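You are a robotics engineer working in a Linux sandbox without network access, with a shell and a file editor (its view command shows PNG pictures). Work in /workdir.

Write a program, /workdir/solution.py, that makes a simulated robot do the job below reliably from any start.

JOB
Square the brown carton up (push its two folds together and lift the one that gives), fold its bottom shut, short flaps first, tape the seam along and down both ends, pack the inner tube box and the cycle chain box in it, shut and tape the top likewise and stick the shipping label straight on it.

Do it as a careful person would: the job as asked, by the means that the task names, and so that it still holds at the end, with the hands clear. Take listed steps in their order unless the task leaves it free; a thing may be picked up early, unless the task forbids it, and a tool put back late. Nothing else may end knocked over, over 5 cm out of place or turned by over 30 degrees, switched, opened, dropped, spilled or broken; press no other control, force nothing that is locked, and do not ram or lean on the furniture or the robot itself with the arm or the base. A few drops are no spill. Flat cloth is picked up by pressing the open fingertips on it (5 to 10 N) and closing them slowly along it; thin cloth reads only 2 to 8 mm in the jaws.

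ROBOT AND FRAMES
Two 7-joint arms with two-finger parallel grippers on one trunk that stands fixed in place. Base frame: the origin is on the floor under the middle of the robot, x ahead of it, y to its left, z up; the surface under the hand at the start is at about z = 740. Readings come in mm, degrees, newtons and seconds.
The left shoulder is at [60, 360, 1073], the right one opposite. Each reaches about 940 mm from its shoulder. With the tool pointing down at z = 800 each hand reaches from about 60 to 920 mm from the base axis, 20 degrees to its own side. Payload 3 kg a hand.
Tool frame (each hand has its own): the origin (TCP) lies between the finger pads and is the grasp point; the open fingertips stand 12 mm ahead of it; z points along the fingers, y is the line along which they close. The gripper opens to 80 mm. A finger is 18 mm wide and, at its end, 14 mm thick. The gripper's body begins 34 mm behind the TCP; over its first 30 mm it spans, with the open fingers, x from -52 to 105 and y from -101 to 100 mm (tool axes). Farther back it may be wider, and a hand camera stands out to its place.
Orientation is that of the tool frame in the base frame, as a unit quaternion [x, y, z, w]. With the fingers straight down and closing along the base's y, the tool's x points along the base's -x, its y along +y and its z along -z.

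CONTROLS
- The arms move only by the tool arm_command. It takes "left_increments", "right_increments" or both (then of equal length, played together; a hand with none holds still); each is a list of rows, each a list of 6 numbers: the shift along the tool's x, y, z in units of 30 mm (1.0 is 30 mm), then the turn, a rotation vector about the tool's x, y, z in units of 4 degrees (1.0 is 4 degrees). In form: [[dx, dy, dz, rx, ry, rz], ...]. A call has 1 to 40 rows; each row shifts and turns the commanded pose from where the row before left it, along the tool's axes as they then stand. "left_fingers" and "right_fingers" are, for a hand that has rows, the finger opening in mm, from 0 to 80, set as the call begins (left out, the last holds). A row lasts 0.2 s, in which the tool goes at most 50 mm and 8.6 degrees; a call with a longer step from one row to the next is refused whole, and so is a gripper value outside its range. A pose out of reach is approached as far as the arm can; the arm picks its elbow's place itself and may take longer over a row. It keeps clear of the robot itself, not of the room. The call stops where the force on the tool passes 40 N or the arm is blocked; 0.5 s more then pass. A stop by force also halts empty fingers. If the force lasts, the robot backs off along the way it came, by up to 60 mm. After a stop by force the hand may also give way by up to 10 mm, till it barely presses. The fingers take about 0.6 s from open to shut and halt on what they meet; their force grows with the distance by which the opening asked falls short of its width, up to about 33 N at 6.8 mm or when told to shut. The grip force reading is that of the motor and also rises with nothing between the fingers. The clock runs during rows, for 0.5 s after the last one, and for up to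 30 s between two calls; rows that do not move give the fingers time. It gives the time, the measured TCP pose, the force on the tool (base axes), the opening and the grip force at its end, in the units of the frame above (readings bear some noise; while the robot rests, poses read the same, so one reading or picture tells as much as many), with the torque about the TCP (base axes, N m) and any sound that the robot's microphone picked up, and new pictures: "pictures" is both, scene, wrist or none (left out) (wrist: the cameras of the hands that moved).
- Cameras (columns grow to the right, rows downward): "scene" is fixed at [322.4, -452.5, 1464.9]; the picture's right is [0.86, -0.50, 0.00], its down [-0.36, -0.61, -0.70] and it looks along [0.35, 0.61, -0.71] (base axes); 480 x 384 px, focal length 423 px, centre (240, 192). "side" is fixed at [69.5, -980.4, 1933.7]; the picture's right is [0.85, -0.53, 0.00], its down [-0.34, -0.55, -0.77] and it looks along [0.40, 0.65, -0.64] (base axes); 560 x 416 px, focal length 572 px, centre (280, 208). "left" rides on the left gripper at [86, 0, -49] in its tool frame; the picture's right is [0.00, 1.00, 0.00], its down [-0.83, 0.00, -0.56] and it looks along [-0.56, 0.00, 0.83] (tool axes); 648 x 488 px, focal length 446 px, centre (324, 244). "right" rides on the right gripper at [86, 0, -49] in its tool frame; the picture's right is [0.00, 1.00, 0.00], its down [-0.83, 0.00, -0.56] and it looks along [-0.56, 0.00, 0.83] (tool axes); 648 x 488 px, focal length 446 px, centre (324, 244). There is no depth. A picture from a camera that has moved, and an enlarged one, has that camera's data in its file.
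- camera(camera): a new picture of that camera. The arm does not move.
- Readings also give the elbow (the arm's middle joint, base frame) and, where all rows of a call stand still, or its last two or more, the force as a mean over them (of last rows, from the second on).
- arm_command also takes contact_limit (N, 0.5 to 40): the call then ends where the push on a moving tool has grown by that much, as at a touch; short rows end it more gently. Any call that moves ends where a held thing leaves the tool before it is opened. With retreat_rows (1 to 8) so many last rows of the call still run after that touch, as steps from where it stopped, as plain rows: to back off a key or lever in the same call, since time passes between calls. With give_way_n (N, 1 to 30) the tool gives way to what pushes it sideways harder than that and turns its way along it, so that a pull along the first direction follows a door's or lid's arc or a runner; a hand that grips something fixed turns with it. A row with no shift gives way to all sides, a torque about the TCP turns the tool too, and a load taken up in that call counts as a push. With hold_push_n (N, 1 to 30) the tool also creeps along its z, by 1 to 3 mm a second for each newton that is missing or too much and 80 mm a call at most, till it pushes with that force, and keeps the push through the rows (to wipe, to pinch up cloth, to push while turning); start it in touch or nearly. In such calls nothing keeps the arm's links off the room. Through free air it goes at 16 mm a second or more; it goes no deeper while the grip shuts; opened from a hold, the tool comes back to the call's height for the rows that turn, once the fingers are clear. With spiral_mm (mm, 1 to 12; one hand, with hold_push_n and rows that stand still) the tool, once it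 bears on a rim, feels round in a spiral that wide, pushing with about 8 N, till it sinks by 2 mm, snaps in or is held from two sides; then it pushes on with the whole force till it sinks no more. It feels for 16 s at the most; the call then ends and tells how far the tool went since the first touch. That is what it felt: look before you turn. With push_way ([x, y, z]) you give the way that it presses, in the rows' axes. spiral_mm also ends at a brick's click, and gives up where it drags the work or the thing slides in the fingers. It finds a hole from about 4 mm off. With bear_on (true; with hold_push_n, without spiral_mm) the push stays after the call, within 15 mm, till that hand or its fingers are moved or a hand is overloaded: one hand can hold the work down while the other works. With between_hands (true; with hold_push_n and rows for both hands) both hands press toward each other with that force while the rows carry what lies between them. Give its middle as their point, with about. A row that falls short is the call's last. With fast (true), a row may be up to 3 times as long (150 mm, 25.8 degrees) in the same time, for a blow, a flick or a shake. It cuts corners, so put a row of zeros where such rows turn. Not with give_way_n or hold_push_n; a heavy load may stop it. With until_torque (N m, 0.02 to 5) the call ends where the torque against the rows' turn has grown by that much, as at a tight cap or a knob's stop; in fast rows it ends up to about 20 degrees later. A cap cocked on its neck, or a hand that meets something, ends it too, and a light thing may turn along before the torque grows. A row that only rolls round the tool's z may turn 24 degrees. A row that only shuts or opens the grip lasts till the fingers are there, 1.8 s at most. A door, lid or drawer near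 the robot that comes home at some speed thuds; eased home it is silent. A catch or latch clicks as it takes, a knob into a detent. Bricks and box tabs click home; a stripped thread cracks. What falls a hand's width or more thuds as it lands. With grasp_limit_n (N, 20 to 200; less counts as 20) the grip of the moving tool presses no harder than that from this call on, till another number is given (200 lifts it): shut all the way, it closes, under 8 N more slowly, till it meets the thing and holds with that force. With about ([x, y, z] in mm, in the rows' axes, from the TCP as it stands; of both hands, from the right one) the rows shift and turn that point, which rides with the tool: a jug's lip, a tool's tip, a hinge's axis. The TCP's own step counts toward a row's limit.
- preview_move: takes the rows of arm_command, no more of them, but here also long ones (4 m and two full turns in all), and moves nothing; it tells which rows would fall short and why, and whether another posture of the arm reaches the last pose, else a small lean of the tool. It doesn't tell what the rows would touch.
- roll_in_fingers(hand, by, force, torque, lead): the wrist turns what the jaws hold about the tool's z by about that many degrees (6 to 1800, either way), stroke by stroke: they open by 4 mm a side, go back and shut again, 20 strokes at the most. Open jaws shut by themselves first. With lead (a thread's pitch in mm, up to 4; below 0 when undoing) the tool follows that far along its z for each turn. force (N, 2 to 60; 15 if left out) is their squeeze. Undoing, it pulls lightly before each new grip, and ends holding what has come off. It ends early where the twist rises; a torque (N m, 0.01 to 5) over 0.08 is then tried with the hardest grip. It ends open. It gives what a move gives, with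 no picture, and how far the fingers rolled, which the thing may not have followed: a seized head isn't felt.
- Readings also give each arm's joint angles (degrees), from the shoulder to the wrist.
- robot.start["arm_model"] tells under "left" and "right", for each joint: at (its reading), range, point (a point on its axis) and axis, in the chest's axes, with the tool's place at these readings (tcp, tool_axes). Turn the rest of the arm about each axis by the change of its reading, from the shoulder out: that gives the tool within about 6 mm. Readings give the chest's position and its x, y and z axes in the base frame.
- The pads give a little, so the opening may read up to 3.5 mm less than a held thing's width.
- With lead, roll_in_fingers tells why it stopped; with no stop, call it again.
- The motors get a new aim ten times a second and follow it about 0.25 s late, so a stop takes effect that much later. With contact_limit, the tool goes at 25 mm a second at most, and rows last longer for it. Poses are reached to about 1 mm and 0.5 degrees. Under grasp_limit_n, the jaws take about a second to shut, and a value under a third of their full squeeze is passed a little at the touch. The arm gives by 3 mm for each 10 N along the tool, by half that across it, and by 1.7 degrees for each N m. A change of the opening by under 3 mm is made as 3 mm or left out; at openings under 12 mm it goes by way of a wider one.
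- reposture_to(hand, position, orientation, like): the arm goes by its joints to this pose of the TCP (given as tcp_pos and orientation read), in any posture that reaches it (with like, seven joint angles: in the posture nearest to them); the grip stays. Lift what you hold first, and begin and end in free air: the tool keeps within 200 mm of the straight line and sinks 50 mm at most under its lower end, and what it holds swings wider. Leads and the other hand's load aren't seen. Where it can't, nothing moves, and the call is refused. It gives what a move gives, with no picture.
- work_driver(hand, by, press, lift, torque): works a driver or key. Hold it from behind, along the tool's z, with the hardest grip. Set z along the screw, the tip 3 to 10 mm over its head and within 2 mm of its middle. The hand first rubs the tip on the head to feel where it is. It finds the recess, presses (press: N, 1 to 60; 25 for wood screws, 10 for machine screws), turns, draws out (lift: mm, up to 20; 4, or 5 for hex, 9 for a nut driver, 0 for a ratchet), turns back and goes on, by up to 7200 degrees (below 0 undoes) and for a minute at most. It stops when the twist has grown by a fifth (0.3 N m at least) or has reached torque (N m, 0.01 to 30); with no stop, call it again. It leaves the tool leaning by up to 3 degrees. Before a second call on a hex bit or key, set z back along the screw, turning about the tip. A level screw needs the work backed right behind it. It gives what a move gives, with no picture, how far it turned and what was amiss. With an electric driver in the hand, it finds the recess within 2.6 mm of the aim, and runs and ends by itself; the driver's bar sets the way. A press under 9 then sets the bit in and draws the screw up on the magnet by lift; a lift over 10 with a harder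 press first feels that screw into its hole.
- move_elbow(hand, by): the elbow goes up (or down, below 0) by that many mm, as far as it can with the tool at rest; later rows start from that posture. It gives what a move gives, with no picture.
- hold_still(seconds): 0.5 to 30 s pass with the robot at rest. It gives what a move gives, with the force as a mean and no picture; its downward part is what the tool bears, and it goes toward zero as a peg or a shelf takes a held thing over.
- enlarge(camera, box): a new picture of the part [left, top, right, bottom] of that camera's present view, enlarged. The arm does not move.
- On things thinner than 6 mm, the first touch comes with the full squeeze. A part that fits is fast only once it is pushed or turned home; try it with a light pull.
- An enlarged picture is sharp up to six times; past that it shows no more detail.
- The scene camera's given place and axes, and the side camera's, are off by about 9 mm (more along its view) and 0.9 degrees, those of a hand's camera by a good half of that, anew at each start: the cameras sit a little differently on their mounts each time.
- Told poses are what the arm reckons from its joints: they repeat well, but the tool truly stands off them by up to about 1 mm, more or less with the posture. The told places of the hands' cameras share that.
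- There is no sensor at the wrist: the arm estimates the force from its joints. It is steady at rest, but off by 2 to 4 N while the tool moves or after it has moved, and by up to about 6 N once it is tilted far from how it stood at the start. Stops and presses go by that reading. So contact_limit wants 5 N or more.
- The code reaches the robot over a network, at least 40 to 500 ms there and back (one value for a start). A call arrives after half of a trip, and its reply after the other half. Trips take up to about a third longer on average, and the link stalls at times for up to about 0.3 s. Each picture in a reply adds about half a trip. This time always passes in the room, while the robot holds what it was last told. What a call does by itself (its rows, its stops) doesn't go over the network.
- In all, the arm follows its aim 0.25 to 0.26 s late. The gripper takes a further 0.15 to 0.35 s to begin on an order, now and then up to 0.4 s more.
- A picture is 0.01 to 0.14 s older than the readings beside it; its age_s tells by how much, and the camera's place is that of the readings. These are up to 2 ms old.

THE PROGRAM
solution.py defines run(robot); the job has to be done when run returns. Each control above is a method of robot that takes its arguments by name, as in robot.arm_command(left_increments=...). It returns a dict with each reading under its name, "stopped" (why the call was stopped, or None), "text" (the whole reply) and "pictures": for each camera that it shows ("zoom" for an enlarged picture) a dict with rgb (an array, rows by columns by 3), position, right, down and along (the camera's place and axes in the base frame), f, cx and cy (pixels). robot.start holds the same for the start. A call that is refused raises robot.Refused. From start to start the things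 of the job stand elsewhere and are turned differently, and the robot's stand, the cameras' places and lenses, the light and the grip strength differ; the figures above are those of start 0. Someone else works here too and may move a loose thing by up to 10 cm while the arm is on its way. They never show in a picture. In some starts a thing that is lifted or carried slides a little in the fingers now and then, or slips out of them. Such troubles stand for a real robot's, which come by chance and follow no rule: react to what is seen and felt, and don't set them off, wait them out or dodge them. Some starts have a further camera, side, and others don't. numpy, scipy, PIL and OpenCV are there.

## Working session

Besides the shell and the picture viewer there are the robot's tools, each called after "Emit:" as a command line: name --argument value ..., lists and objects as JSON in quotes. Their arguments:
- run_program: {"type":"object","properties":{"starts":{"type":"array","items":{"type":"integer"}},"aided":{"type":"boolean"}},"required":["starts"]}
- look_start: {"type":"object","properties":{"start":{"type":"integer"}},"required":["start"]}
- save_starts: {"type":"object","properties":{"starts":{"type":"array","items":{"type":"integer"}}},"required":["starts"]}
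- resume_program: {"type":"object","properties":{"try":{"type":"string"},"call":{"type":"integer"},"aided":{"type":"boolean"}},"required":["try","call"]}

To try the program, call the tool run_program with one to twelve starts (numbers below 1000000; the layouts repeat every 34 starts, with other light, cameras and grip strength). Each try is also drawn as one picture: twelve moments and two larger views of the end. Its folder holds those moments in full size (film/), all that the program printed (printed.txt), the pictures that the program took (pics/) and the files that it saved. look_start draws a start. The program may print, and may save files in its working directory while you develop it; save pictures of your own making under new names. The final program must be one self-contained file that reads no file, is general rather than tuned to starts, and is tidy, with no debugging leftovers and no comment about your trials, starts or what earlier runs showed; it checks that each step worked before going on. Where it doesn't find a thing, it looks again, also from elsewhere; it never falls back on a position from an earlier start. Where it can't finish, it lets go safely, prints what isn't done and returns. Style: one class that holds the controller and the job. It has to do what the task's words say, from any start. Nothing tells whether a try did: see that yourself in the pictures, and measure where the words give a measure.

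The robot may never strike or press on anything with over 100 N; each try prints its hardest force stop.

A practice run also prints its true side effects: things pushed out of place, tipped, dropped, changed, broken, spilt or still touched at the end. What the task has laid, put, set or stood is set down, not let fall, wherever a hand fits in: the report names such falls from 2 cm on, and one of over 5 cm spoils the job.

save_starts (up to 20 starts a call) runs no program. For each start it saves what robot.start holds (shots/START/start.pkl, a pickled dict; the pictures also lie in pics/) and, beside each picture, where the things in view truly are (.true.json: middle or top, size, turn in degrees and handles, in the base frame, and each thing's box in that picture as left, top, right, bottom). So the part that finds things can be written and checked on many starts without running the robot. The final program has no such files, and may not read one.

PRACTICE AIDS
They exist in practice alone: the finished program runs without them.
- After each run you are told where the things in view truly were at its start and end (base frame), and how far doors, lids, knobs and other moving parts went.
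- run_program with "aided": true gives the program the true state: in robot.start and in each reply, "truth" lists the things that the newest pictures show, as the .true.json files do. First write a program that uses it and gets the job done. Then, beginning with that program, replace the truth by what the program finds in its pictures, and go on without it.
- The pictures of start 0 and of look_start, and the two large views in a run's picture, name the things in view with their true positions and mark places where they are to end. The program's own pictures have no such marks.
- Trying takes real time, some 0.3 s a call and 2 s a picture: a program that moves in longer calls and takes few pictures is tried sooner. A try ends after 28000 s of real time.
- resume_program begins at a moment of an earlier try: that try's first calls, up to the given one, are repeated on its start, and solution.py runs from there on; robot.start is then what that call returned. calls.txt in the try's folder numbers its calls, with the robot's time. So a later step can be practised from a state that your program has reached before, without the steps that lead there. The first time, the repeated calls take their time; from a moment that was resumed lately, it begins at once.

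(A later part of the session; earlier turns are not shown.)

```bash
cd /workdir && cat src/5_job.py
```

```text
    # ------------------------------------------------------------------ choosing where to work

    def spots(self, yaws, half, support, spacing=40):
        """Poses within reach at which a rectangle is clear of other things and its support on the table."""
        poses = np.array([place(x, y, yaw) for x in np.arange(250, 800, spacing)
                          for y in np.arange(-500, 450, spacing) for yaw in yaws])
        short = 1 - self.inside_edge(poses, support)
        poses[:, :3, 3] += np.outer(np.where(short < spacing, np.maximum(short, 0), 0), self.edge[:3])
        reach = np.max([norm(poses[:, :2, 3] - arm["points"][0, :2]) for arm in self.arms.values()], 0)
        near = norm(poses[:, :3, 3] - self.bench) < 240
        poses = poses[near & (reach < 880) & (self.inside_edge(poses, support) > 0)]
        return poses[self.clearance(poses, half) > 12]

    def inside_edge(self, poses, half):
        return (carried(poses, outline_points(half)) @ self.edge[:3] - self.edge[3]).min(-1)

    def clearance(self, poses, half):
        return self.gap(carried(poses, outline_points(half) + 20 * Z), 0, self.solids(("table", "carton")))

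    def best_spots(self, spots, tests, costs=0.0, keep=(24, 10, 6)):
        """The spots at which one of each test's scripts can be played best, the best first, and their scores."""
        scores, costs = np.full(len(spots), 20.0), costs + np.zeros(len(spots))
        if not len(spots):
            raise RuntimeError("there is no room on the table")
        for test, count in zip(tests, keep):
            scripts = [test(spot) for spot in spots]
            rated = iter(self.rate([script for options in scripts for script in options], ("carton",)))
            scores = np.minimum(scores, [max((next(rated)[0] for _ in options), default=-99) for options in scripts])
            order = np.argsort(costs - scores + 100 * (scores < 0))[:count]
            spots, scores, costs = spots[order], scores[order], costs[order]
        good = scores >= min(scores[0], max(scores[0] - 6, 2))
        return spots[good], scores[good]

    def far_left(self, spots):
        return np.maximum(0, norm(spots[:, :2, 3] - self.arms["left"]["points"][0, :2]) - 720) / 8

    def rim(self):
        return UPRIGHT if self.under else UPTURNED

    def closing_spots(self):
        raised, later = shift(self.rim() * Z), self.taping_spots()[:3]
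        return self.best_spots(self.spots((-15, 0, 15, 30), (90, 125), (85, 120)), [
            lambda spot: [placed(spot @ raised, self.short_flaps())],
            lambda spot: [placed(spot @ raised, self.long_flaps(*v)) for v in FOLDS],
            lambda spot: [script for _, script in self.turns(spot, later, self.rim())]], keep=(30, 16, 6))[0]

    def taping_spots(self):
        raised = shift((self.rim() + 6) * Z)
        spots = self.spots((55, 70, 85, 100, 115), (90, 125), (85, 120))
        self.load["right"] = GUN_BALLS
        spots, scores = self.best_spots(spots, [
            lambda spot: [[step for step in placed(spot @ raised, self.taping(*HOLDS[0])) if "left" not in step]],
            lambda spot: [placed(spot @ raised, self.taping(*hold)) for hold in HOLDS]],
            self.far_left(spots), keep=(40, 10))
        self.load["right"] = NO_BALLS
        return spots if self.under else self.laying_spots(spots, -scores)

    def laying_spots(self, spots, costs=0.0):
        return self.best_spots(spots, [lambda spot: [
            script for end in self.ends_near(spot)[:6] for _, script in self.lay_downs(spot, end)]], costs)[0]

    def ends_near(self, start):
        spots = self.spots((70, 90, 110), (90, 100), (85, 92), 40)
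        return spots[np.argsort([distance(spot, start) for spot in spots])]

    def lay_downs(self, start, spot):
        return [self.laying_down(start, spot, roll) for roll in (-60, -45, -30)]

    def stand_ups(self, pose, attitude, shear, flaps, spots):
        """Ways to take the open carton by a long flap and stand it on one of the spots."""
        parts, lying = carried(pose, carton_parts(attitude, self.under, shear, *flaps)), pose @ ATTITUDES[attitude]
        lying[:3, 3] = parts[:4].mean((0, 1)) - lying[:3, 2] * (self.rim() - 42)
        parts, options = carried(inverse(lying), parts), []
        for spot, hand, flap, way, slant, turn in itertools.product(spots, HANDS, parts[4:6], (Y, -Y), (0, 22), (0, 180)):
            grasp, standing = lean(flap.mean(0) + 25 * Z, way, slant), spot @ spin(Z, turn)
            if (lying[:3, :3] @ grasp[:3, 2])[2] < 0.1 and np.trace(lying[:3, :3].T @ standing[:3, :3]) > -0.5:
                options.append((standing, self.standing_up(hand, lying, standing, grasp, parts.reshape(-1, 3))))
        return options

    def turns(self, start, spots, rim):
        return [(spot, self.turning(start, spot @ spin(Z, turn), rim, vec(side, 1, 0), slant))
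                for spot in spots for turn, side, slant in ((0, 1, 0), (180, -1, 0), (0, 1, 20))]

    def playable(self, scripts, load=NO_BALLS):
        self.load["right"] = load
        rated = self.rate(scripts, ("carton",))
        self.load["right"] = NO_BALLS
        return max(score for score, _ in rated) > 0

    # ------------------------------------------------------------------ the job

    def slide_flat(self, start, goals):
        """One stroke that slides the flat carton toward one of the goals, around other things."""
        to_middle, half, inward, strokes = shift(FLAT / 2 * X), (FLAT / 2, 121), self.edge[:3], {}
        for goal, share, back, aside in itertools.product(goals, (1, 0.6, 0.3), (0, 50, 100), (0, -40, 40)):
            bulge = aside * np.cross(Z, inward) - back * inward
            way = np.array([shift(bulge * sind(180 * t)) @ between(start, goal, t)
                            for t in np.linspace(0, share, 9)])
            clear = self.clearance(way, half)
            cost = (20 * (1 - share) + distance(start, goal) / 60 + norm(bulge) / 40
                    + max(0, min(clear[0], 8) - clear.min()))
            if self.inside_edge(way, (0, 0)).min() > 45:
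                strokes.setdefault(share, []).append((cost, way @ inverse(to_middle)))
        options = []
        for cost, way in (s for group in strokes.values() for s in sorted(group, key=lambda s: s[0])[:8]):
            for near, far in ((35, 335), (35, 250), (120, 335)) if self.shear < 15 else ((160, 345),):
                if min(self.inside_edge(way @ shift(x * X), (0, 0)).min() for x in (near, far)) > 20:
                    options += [(cost - (far - near) / 40, list(way), dict(zip(hands, (near, far))), slant)
                                for hands in (HANDS, HANDS[::-1]) for slant in (0, 30)]
        for goal, hand in itertools.product(goals, HANDS):
            way = np.array([shift(t * (goal - start)[:3, 3]) @ start for t in (0, 0.5, 1)])
            clear = self.clearance(way, half)
            options.append((max(0, min(clear[0], 8) - clear.min()) + distance(start, goal) / 60
                            + 30 * abs(wrap(heading(goal) - heading(start))) * 3 / distance(start, goal),
                            list(way @ inverse(to_middle)), {hand: 220}, 0))
        costs, ways, spots, slants = zip(*options)
        chosen = self.work("slide the carton", "carton", list(map(self.sliding, ways, spots, slants)), np.array(costs))
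        self.expect(ways[chosen][-1] @ to_middle)

    def square_up(self):
        """Square the carton where it lies, or else slide it toward a place with room for that."""
        middle = self.at["carton"] @ shift((110 + 75 * cosd(self.shear) - FLAT / 2) * X)
        to_fold, to_squared = shift(-FLAT / 2 * X), shift((264 - FLAT / 2) * X)
        later = self.closing_spots()[:2]
        tests = [lambda spot: [placed(spot @ to_fold, self.squaring(self.shear))],
                 lambda spot: [script for _, script in self.stand_ups(spot @ to_squared, self.attitude, 80, self.flaps, later)]]
        score = self.best_spots(middle[None], tests)[1][0] if self.inside_edge(middle, (FLAT / 2 + 10, 52)) > 0 else -99
        if score < 9 - self.tries:
            goals = self.spots(np.arange(-160, -55, 12), (FLAT / 2 + 15, 121), (FLAT / 2 + 15, 58), 24)
            goals, scores = self.best_spots(goals, tests, [distance(goal, middle) / 60 for goal in goals], (30, 4))
            if score < scores[0] - 3:
                return self.slide_flat(middle, goals)
        self.work("square the carton", "carton", [placed(middle @ to_fold, self.squaring(self.shear))])
        self.expect(middle @ to_squared, shear=80)

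    def stand_up(self):
        options = self.stand_ups(self.at["carton"], self.attitude, self.shear, self.flaps, self.closing_spots()[:5])
        self.carry("stand the carton up", options, "standing")

    def carry(self, what, options, attitude):
        ends, scripts = zip(*options)
        self.expect(ends[self.work(what, "carton", scripts)], attitude=attitude)

    def fold_short_flaps(self):
        script = placed(self.at["carton"] @ shift(self.rim() * Z), self.short_flaps())
        if not self.playable([script]):
            return self.stand_up()
        self.work("fold the short flaps", "carton", [script])
        self.shear, self.flaps = 90, np.r_[self.flaps[:2], 69, 69]

    def fold_long_flaps(self):
        scripts = [placed(self.at["carton"] @ shift(self.rim() * Z), self.long_flaps(hand, first, self.flaps[:2]))
                   for hand, first in FOLDS if first[0] * (self.flaps[0] - self.flaps[1]) > -15]
        if not self.playable(scripts):
            return self.stand_up()
        self.work("fold the long flaps", "carton", scripts)
        self.shear, self.flaps = 90, vec(53, 53, 80, 80)

    def tape(self):
        """Tape the seam, or else first turn the carton so that the gun can run along it."""
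        top = self.at["carton"] @ shift((self.rim() + 6) * Z)
        scripts = [placed(top, self.taping(*hold, tilt)) for tilt in (22, 30, 14) for hold in HOLDS]
        if not self.playable(scripts, GUN_BALLS):
            return self.carry("turn the carton", self.turns(self.at["carton"], self.taping_spots(), self.rim()), "standing")
        self.take_gun()
        try:
            self.work("tape the seam", "carton", scripts, np.add.outer([0, 1, 6], [0, 0.5, 1]).ravel(), ("left",))
            self.flaps, self.tape_laid = np.full(4, 90.0), True
        finally:
            if self.holds("right"):
                self.put_gun_down()

    def inspect_tape(self):
        """See from either end that tape runs along the seam and down: it is redder than card, or glares."""
        top, self.tape_laid = self.at["carton"] @ shift((self.rim() + 6) * Z), False
        if min(self.flaps[:2]) < 70:
            raise RuntimeError("the flaps stand open")
        for end in (top, top @ spin(Z, 180)):
            view, = self.look(carried(end, -90 * Y), 340, 1, (-5, -18), heading(end) + np.arange(55, 126, 14))
            for y, z in ((0, 0), (-35, 0), (-70, 0), (-98, 0), (-112, -14), (-112, -28)):
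                at = self.project(view, carried(end, patch((-56, y, z), (56, y, z), 4)))
                redder, glare = (np.median(across[11:18]) - np.median(np.r_[across[:4], across[-4:]]) for across in (
                    self.pixels(view["redness"], at), np.log(self.pixels(view["light"], at))))
                if redder + 2 * max(0, glare - 0.05) < 0.08 and (self.pixels(view["kinds"], at) != HIDDEN).all():
                    raise RuntimeError("a stretch of the seam or of an end is bare")
        self.flaps, self.taped = np.full(4, 90.0), True

    def take_gun(self):
        grasp = self.see("tape gun") @ GUN_GRASP
        self.work("take the tape gun", "tape gun", [[
            dict(right=[shift(110 * Z) @ grasp], fingers=dict(right=60)), dict(right=[grasp], step=12),
            dict(fingers=dict(right=0), rest=5, holds="right")]])
        if self.gun_place is None:
            self.gun_place = self.at["tape gun"]
        self.load["right"] = GUN_BALLS
        del self.things["tape gun"]
        self.play([dict(right=[shift(200 * Z) @ grasp], step=15, holds="right")])

    def put_gun_down(self):
        grasp = self.gun_place @ GUN_GRASP
        self.at["tape gun"] = self.gun_place
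        script = [dict(right=[shift(h * Z) @ grasp for h in (200, 20)], step=15, holds="right"),
                  dict(right=[grasp], step=4), dict(fingers=dict(right=50), rest=4),
                  dict(right=[shift(120 * Z) @ grasp], step=20)]
        self.prepare("put the tape gun back", [script], ignore=("table",))
        self.play(script)
        self.load["right"] = NO_BALLS
        self.mark("tape gun", self.gun_place)
        if self.in_place("tape gun", ["right"]):
            self.gun_place = None

    def return_gun(self):
        """Bring a gun that got out of the hand back to its place."""
        if not self.holds("right"):
            if distance(self.see("tape gun"), self.gun_place) < 30:
                self.gun_place = None
                return
            self.take_gun()
        self.put_gun_down()

    def turn_over(self):
        """Lay the carton, its bottom taped, on an end wall, from where it can be stood upright."""
        if not self.under:
            self.attitude, self.under, self.flaps, self.taped = "on its head", 90, np.zeros(4), False
        start, later = self.at["carton"], self.closing_spots()[:3]
        ends, scores = self.best_spots(self.ends_near(start)[:70], [
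            lambda end: [script for _, script in self.lay_downs(start, end)],
            lambda end: [script for _, script in self.stand_ups(
                self.lay_downs(start, end)[0][0], "on its end", 90, self.flaps, later)]], keep=(30, 4))
        if scores[0] > -1:
            return self.carry("lay the carton down", [o for end in ends for o in self.lay_downs(start, end)], "on its end")
        spots = self.laying_spots(self.spots((75, 100), (90, 125), (85, 120), 50))
        self.carry("shift the carton", self.turns(start, spots[:8], UPTURNED), "on its head")

    def packings(self, name, box):
        """Ways to take a box from the pose `box` into the carton's free half, each with its cost."""
        _, width, height = self.looks[name]["size"]
        carton, options = self.at["carton"], []
        taken = [carried(inverse(carton), self.at[other][:3, 3])[1] for other in GOODS if other not in self.to_pack]
        grasps = [(0, 4, 0), (0, 0, 0), (-22, 4, 0), (22, 4, 0), (0, 4, -20), (-22, 4, -20), (22, 4, -20)]
        for hand, turn, (along, depth, slant), half, side in itertools.product(
                HANDS, (0, 180), grasps, (0, 180), [-np.copysign(1, taken[0])] if taken else (1, -1)):
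            grasp = spin(Z, turn) @ lean(vec(along, 0, height - depth), X, slant)
            release = carton @ shift(vec(0, 37 * side, 134 + depth - height)) @ spin(Z, half) @ grasp
            if self.clear_of_carton(box @ grasp):
                options.append((abs(along) / 8 - slant / 4 - depth / 2, self.packing(hand, box @ grasp, release, width)))
        return options

    def clear_of_carton(self, tool):
        return self.gap(carried(tool, HAND_BALLS[:, :3]), HAND_BALLS[:, 3], self.things["carton"]) > 5

    def pack(self):
        """Put the next box into the carton, or else first drag it to where a hand can take it."""
        name = self.to_pack[0]
        if self.tries > 1 and self.seen_inside(name):
            return
        options = self.packings(name, self.see(name))
        if max([score for score, _ in self.rate([script for _, script in options], (name, "carton"))] + [-99]) < 0:
            return self.to_pack.reverse() if len(self.to_pack) > 1 and self.tries % 2 else self.drag(name)
        costs, scripts = zip(*options)
        self.work("pack the " + name, name, scripts, np.array(costs))
        if not self.seen_inside(name):
            raise RuntimeError("the %s is not seen in the carton" % name)

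    def seen_inside(self, name):
        """Look into the carton, and tick the box off if it is there."""
        carton, marks = self.at["carton"] @ shift(7 * Z), self.looks[name]["marks"][:1]
        pose, score = self.search(self.look(carried(carton, 60 * Z), 420, 1, (30, 24)), marks, carton, 70, 96)
        if score > 0 and (np.abs(carried(inverse(carton), pose[:3, 3])) < (60, 95, 1)).all():
            self.at[name] = pose
            del self.things[name]
            self.to_pack.remove(name)
        return name not in self.to_pack

    def drag(self, name):
        box, (length, width, height) = self.at[name], self.looks[name]["size"]
        half, others = (length / 2, width / 2), self.solids(("table", name))
        ways = np.array([[shift(part * reach * vec(cosd(a), sind(a), 0)) @ box for part in (0, 0.3, 0.6, 1)]
                         for a in range(0, 360, 30) for reach in (50, 90, 130)])
        gaps = self.gap(carried(ways, outline_points(half) + 20 * Z), 0, others)
        goals = ways[(gaps.min(1) > np.minimum(gaps[:, 0], 6) - 3) & (self.inside_edge(ways[:, -1], half) > 0), -1]
        del self.things[name]
        try:
            goals = self.best_spots(goals, [lambda goal: [script for _, script in self.packings(name, goal)]],
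                                    [distance(goal, box) / 20 for goal in goals], (4,))[0]
        finally:
            self.mark(name, box)
        tops = [shift(height * Z) @ spin(Z, a) for a in range(0, 360, 30)]
        options = [(goal, self.dragging(hand, box @ top, goal @ top, slant))
                   for goal, hand, top, slant in itertools.product(goals, HANDS, tops, (0, -25, 25))
                   if self.clear_of_carton(box @ top @ lean(0 * Z, X, slant))]
        goals, scripts = zip(*options)
        self.mark(name, goals[self.work("drag the " + name, name, scripts)])

    @staticmethod
    def label_spots(carton):
        """Where the label's frame may come to lie: along either half of the top, either way round."""
        return [carton @ spin(Z, turn) @ shift(vec(side, -20, UPRIGHT + 6 - 75))
                for turn in (0, 180) for side in (-33, 33)]

    def label_options(self, label, grips, carton):
        return [(hand, grip, placed(label, self.peeling(hand, grip)) + placed(spot, self.labelling(hand, grip)))
                for hand, grip in grips for spot in self.label_spots(carton)]

    def take_label(self):
        """Pinch the label off its feeder, or else first move the carton to where it can be laid on."""
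        label, carton = self.see("label"), self.at["carton"]
        grips = [(hand, shift((12.6 - 12.6 * cosd(aside) - 9.5 * sind(abs(aside))) * Z) @ spin(Z, roll) @ spin(Y, aside))
                 for aside in range(-60, 61, 15) for hand in HANDS for roll in (90, -90)]
        rated = self.rate([placed(label, self.peeling(*grip)) for grip in grips])
        grips = [grips[i] for i in np.argsort([-score for score, _ in rated])[:14]]
        hands, grasps, scripts = zip(*self.label_options(label, grips, carton))
        if max(score for score, _ in self.rate(scripts)) < 4 - 2 * self.tries:
            spots = self.best_spots(self.spots(range(30, 151, 20), (90, 125), (85, 120), 70), [
                lambda spot: [script for _, script in self.turns(carton, [spot], UPRIGHT)],
                lambda spot: [script for *_, script in self.label_options(label, grips[:6], spot)]], keep=(70, 4))[0]
            return self.carry("turn the carton", self.turns(carton, spots, UPRIGHT), "standing")
        chosen = self.prepare("take the label", scripts, np.array([6 * (1 - grasp[2, 2]) for grasp in grasps]))
        if not self.in_place("label", [hands[chosen]]):
            raise RuntimeError("the label is not where it was")
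        self.play(scripts[chosen][:4])
        self.busy, self.label_grip = {hands[chosen]}, grasps[chosen]
        self.play(scripts[chosen][4:6])

    def hover_label(self, hand):
        """Bring the label over the carton; gives its spot there and the rest of the script."""
        spots = self.label_spots(self.at["carton"])
        scripts = [placed(spot, self.labelling(hand, self.label_grip)) for spot in spots]
        direct = [[{hand: [self.aim[hand]]}] + script for script in scripts]
        try:
            chosen = self.prepare("carry the label over", direct, np.array([
                distance(self.aim[hand], script[0][hand][0]) / 40 for script in scripts]))
        except RuntimeError:
            self.busy = set()
            chosen = self.prepare("bring the label over", scripts)
        finally:
            self.busy = {hand}
        self.play(scripts[chosen][:1])
        return spots[chosen], scripts[chosen][1:]

    def see_twist(self, hand):
        """Take note of how the label has turned in the fingers."""
        pinch = self.tool(hand) @ inverse(self.label_grip) @ frame(np.zeros(3), X, Y)
        views = self.look(carried(pinch, 60 * Y), 380, 1)
        pose = self.search(views, [(scatter(hanging_label(28), 12), ("white",))], pinch, 0, 36)[0]
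        pose, _, share = self.fit(views, hanging_label, ("white",), pose, [28], [10])
        if share > 0.5:
            self.label_grip = spin(X, -heading(inverse(pinch) @ pose)) @ self.label_grip

    def stick_label(self):
        """Lay the label on the carton and let go of it, the other hand keeping it down if it gets there."""
        hand, = self.busy
        self.hover_label(hand)
        self.see_twist(hand)
        spot, script = self.hover_label(hand)
        if not self.in_place("carton", [hand]):
            raise RuntimeError("the carton is not where it was")
        self.play(script[:2])
        self.label_spot = spot
        try:
            holding = [pressing[:3] for pressing in self.pressings([OTHER[hand]])]
            holding = holding[self.prepare("hold the label down", holding)]
            self.play(holding)
        except RuntimeError:
            holding = []
        self.busy = set()
        self.play(script[2:] + [dict(step, step=20) for step in holding[:1]])

    def pressings(self, hands):
        return [placed(self.label_spot, self.pressing_label(hand, way, slant)) for hand in hands
                for way, slant in ((Y, 0), (-Y, 0), (Y, -25), (-Y, 25))]

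    def press_label(self):
        """Find the label on the carton, press it down all along and see that it lies straight."""
        self.find_label()
        scripts = self.pressings(HANDS)
        self.play(scripts[self.prepare("press the label down", scripts)])
        self.find_label()
        self.labelled = True
        if abs(wrap(heading(self.label_spot) - heading(self.at["carton"]), 180)) > 8:
            raise RuntimeError("the label is not straight")

    def find_label(self):
        looks, near, self.label_spot = LOOKS["label"], self.label_spot, None
        views = self.look(carried(near, 75 * Z), 400)
        pose, score = self.search(views, looks["marks"][:1], near, 112, 36)
        if score < 0.6:
            raise RuntimeError("the label is not seen on the carton")
        self.label_spot = self.fit(views, lambda: looks["outline"], looks["colours"], pose)[0]

    def work(self, what, thing, scripts, costs=0.0, eyes=HANDS):
        """Play the best of some scripts on a thing, if that is still in its place; gives its number."""
        chosen = self.prepare(what, scripts, costs, (thing, "carton"))
        if not self.in_place(thing, [hand for hand in eyes if hand in scripts[chosen][0]]):
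            raise RuntimeError("the %s is not where it was" % thing)
        self.play(scripts[chosen])
        return chosen

    def next_step(self):
        """What the job needs next, by how the carton was last seen."""
        side = "top" if self.under else "bottom"
        if self.gun_place is not None:
            return "putting the tape gun back", self.return_gun
        if self.attitude == "on its head" or (self.taped and not self.under):
            return "turning the carton over", self.turn_over
        if self.attitude != "standing":
            if abs(self.shear - 90) > 40:
                return "squaring the carton", self.square_up
            return "standing the carton up, %s uppermost" % side, self.stand_up
        if self.tape_laid:
            return "inspecting the %s's tape" % side, self.inspect_tape
        if self.under and self.to_pack:
            return "packing the " + self.to_pack[0], self.pack
        if min(self.flaps[2:]) < 40 and max(self.flaps[:2]) < 30:
            return "folding the %s's short flaps" % side, self.fold_short_flaps
        if min(self.flaps[:2]) < 30:
            return "folding the %s's long flaps" % side, self.fold_long_flaps
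        if not self.taped:
            return "taping the " + side, self.tape
        if self.label_spot is None:
            return ("sticking the label on", self.stick_label) if self.busy else ("taking the label", self.take_label)
        return None if self.labelled else ("pressing the label down", self.press_label)

    def run(self):
        tried, what = collections.Counter(), "finding the things"
        try:
            self.survey()
            while self.next_step():
                what, step = self.next_step()
                self.tries = tried[what] = tried[what] + 1
                if self.tries > 6:
                    raise RuntimeError("it failed again and again")
                try:
                    step()
                except (RuntimeError, self.robot.Refused) as trouble:
                    print("While %s, %s; looking again." % (what, trouble))
                if self.label_spot is None and self.load["right"] is NO_BALLS:
                    self.see_carton()
            print("The job is done.")
        except (RuntimeError, self.robot.Refused) as trouble:
            print("Not done: %s and what follows it (%s)." % (what, trouble))
```

```bash
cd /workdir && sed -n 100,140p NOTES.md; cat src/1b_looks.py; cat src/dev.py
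```

```text
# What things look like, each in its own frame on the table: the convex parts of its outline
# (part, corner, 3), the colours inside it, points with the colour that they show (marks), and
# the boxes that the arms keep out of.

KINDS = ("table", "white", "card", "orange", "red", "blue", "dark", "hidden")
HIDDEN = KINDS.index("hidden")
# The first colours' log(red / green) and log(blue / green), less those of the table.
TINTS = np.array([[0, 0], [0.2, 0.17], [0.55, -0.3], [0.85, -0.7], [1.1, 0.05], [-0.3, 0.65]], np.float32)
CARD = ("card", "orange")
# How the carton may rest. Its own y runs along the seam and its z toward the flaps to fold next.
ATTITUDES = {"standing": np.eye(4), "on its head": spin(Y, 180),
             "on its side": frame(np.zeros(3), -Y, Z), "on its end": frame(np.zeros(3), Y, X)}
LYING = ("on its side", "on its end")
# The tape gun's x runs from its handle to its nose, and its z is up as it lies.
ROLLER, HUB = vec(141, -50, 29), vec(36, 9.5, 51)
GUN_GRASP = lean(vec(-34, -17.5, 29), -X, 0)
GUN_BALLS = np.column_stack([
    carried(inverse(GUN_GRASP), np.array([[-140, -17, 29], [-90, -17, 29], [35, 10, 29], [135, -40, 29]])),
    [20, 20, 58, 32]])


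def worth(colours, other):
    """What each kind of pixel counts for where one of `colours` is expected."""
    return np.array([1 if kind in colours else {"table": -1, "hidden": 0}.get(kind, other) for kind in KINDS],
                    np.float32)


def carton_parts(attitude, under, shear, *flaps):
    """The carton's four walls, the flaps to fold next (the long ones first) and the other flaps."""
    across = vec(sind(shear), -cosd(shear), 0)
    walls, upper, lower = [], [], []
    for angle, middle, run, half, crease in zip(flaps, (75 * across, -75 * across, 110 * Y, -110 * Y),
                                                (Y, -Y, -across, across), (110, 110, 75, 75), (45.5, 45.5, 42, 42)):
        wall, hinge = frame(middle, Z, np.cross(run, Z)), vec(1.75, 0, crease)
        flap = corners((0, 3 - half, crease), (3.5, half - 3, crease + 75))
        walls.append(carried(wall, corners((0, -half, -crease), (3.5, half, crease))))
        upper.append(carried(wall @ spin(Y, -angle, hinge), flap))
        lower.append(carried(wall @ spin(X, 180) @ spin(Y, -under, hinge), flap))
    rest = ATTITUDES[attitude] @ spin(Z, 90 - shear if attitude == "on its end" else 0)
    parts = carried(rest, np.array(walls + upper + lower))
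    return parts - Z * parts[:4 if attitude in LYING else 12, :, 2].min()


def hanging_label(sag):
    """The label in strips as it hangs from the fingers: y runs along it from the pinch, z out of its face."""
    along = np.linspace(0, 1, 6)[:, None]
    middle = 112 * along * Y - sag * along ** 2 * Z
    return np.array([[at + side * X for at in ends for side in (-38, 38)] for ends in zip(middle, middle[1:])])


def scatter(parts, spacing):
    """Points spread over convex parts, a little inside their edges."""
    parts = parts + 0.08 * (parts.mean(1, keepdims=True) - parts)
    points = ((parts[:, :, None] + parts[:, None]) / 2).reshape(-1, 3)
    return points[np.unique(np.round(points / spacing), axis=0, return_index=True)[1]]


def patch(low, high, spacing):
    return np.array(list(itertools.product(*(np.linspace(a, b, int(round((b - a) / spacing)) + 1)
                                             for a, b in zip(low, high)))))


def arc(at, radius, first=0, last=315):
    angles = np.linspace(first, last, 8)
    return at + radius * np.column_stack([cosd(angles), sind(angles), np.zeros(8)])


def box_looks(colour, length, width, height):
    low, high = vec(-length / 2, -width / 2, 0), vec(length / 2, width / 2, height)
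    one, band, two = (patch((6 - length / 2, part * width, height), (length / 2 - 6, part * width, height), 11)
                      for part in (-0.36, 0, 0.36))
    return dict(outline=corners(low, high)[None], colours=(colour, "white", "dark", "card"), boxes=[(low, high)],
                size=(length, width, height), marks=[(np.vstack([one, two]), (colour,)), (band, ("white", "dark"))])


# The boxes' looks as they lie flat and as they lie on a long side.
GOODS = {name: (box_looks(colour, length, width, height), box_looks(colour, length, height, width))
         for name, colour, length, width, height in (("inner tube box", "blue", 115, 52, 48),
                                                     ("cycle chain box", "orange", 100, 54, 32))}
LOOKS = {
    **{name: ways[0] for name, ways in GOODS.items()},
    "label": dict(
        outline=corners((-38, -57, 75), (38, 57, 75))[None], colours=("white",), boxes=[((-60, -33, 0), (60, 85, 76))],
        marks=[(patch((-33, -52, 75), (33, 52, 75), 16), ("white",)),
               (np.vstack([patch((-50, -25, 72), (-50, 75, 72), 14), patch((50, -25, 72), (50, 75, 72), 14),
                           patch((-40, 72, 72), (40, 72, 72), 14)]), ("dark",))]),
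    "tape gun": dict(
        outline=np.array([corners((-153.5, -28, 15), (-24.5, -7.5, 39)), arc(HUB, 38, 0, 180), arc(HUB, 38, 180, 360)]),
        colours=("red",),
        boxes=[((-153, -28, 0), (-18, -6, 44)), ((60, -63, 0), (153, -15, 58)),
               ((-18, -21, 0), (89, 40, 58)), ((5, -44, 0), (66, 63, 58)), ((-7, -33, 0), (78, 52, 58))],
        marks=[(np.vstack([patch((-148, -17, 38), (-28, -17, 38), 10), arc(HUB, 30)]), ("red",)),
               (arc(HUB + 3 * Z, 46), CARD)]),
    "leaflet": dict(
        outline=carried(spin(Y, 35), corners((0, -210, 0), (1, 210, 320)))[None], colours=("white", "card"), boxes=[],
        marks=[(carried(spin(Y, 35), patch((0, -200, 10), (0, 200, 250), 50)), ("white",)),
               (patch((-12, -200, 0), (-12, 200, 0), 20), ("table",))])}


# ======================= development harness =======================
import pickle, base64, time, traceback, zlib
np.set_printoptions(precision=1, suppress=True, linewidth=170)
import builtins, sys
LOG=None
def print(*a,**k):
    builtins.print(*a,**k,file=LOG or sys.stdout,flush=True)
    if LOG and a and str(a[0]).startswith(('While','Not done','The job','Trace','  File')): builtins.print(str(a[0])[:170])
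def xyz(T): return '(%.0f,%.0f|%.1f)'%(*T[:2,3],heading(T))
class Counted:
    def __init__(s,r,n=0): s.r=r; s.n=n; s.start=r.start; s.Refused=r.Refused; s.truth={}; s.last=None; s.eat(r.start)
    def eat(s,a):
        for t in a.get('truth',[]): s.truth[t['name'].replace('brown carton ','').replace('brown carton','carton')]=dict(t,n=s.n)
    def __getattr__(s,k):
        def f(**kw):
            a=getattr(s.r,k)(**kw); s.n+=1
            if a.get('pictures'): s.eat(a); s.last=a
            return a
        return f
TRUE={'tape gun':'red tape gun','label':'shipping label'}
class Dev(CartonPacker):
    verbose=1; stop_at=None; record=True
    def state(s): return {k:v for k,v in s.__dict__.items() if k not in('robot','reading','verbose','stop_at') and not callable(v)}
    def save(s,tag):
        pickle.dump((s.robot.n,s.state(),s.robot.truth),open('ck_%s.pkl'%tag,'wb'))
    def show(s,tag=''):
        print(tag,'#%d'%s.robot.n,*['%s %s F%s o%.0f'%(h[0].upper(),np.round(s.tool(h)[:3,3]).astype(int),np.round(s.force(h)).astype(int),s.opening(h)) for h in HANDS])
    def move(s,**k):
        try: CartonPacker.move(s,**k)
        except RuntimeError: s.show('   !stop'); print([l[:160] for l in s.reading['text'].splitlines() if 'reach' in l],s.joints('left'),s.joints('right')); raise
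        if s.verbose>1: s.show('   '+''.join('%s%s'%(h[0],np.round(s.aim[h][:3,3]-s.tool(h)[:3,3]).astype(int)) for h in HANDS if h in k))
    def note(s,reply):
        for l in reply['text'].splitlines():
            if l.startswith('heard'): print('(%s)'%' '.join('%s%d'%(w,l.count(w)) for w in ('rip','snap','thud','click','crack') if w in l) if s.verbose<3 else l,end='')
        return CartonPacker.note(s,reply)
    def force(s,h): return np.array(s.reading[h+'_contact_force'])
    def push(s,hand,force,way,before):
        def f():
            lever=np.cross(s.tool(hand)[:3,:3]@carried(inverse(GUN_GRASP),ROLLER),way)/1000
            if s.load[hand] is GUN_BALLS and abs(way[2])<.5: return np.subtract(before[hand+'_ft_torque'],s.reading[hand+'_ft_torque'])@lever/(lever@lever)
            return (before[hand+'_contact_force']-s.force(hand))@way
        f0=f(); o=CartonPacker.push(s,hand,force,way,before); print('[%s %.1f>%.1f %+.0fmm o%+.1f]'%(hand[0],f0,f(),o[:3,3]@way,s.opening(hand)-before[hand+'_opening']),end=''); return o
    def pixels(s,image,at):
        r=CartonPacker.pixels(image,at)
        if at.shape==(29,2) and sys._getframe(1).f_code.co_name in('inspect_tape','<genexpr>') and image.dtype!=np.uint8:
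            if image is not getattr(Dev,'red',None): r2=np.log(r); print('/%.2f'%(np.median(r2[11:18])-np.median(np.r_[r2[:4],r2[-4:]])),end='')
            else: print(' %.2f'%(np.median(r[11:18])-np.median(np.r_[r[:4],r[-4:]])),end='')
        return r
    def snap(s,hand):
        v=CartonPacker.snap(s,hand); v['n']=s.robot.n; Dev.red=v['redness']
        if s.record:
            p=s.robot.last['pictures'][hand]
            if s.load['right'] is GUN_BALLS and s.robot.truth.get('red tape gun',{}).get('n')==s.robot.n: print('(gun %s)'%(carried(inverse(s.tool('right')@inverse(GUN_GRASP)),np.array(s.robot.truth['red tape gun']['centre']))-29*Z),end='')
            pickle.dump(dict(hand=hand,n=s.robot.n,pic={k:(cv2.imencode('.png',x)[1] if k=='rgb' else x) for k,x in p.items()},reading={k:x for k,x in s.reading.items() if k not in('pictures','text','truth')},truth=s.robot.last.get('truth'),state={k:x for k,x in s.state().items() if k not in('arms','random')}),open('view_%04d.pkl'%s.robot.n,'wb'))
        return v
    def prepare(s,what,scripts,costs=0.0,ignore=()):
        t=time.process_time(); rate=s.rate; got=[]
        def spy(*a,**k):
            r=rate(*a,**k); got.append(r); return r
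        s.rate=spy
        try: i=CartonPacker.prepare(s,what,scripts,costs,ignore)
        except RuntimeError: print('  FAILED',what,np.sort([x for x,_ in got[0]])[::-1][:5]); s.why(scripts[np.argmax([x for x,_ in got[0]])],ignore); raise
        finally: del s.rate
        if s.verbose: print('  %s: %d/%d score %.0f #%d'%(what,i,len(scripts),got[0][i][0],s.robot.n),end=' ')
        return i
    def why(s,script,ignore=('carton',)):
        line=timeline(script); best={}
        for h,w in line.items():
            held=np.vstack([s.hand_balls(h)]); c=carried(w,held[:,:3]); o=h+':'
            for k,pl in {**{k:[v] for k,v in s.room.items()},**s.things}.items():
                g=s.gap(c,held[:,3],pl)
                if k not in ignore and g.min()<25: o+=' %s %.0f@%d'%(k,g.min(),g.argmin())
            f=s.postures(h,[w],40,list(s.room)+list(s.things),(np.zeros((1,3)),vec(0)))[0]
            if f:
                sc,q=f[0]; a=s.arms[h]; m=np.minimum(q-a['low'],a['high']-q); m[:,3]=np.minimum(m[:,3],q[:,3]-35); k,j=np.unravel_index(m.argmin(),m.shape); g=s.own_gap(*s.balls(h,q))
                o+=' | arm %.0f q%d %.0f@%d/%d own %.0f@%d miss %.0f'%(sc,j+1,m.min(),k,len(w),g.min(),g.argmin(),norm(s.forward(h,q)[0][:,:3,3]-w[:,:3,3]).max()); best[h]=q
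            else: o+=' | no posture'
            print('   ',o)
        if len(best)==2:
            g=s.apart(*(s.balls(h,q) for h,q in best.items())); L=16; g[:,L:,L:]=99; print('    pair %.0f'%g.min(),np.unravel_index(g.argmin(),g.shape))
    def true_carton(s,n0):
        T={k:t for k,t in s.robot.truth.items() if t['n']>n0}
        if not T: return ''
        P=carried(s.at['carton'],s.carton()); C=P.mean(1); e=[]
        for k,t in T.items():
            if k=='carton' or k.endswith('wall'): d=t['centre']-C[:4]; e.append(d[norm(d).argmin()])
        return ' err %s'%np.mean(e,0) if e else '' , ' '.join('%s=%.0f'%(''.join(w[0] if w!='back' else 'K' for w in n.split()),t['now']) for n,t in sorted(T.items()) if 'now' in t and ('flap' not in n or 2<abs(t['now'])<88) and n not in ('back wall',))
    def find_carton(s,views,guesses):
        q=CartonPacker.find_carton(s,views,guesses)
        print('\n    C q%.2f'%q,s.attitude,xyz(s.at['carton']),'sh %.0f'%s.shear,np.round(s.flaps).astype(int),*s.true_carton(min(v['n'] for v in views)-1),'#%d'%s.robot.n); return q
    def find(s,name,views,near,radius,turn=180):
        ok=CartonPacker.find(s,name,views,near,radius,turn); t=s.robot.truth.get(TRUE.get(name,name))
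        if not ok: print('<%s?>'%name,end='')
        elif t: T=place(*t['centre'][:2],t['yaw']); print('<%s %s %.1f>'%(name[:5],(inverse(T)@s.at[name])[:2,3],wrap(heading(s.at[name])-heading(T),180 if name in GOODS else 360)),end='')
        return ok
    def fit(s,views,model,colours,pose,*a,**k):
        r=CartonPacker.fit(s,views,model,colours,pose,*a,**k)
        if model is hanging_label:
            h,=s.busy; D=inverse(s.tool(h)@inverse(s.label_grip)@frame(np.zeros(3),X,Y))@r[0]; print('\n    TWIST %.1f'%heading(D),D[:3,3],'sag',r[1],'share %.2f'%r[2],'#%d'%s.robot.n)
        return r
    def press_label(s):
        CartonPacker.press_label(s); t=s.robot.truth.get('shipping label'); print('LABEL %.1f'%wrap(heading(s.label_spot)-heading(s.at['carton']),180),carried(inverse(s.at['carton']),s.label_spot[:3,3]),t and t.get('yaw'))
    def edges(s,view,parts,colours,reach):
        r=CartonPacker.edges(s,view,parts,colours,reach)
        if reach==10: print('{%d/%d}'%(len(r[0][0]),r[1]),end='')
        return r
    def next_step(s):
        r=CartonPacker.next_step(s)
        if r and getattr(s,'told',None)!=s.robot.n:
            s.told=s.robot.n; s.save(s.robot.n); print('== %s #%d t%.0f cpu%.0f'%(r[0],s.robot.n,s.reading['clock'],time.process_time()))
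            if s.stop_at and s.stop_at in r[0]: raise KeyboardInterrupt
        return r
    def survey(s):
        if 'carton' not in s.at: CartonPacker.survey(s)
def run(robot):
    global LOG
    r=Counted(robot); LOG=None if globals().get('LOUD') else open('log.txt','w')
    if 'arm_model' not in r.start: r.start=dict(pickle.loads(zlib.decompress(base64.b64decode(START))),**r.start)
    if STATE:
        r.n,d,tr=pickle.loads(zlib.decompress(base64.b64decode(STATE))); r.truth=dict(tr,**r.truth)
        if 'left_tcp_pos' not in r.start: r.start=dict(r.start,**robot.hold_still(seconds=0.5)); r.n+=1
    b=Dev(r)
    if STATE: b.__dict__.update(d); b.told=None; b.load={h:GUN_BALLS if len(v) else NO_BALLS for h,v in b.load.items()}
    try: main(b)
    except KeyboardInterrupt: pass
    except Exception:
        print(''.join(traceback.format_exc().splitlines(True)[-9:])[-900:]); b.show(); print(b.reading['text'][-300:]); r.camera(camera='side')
```

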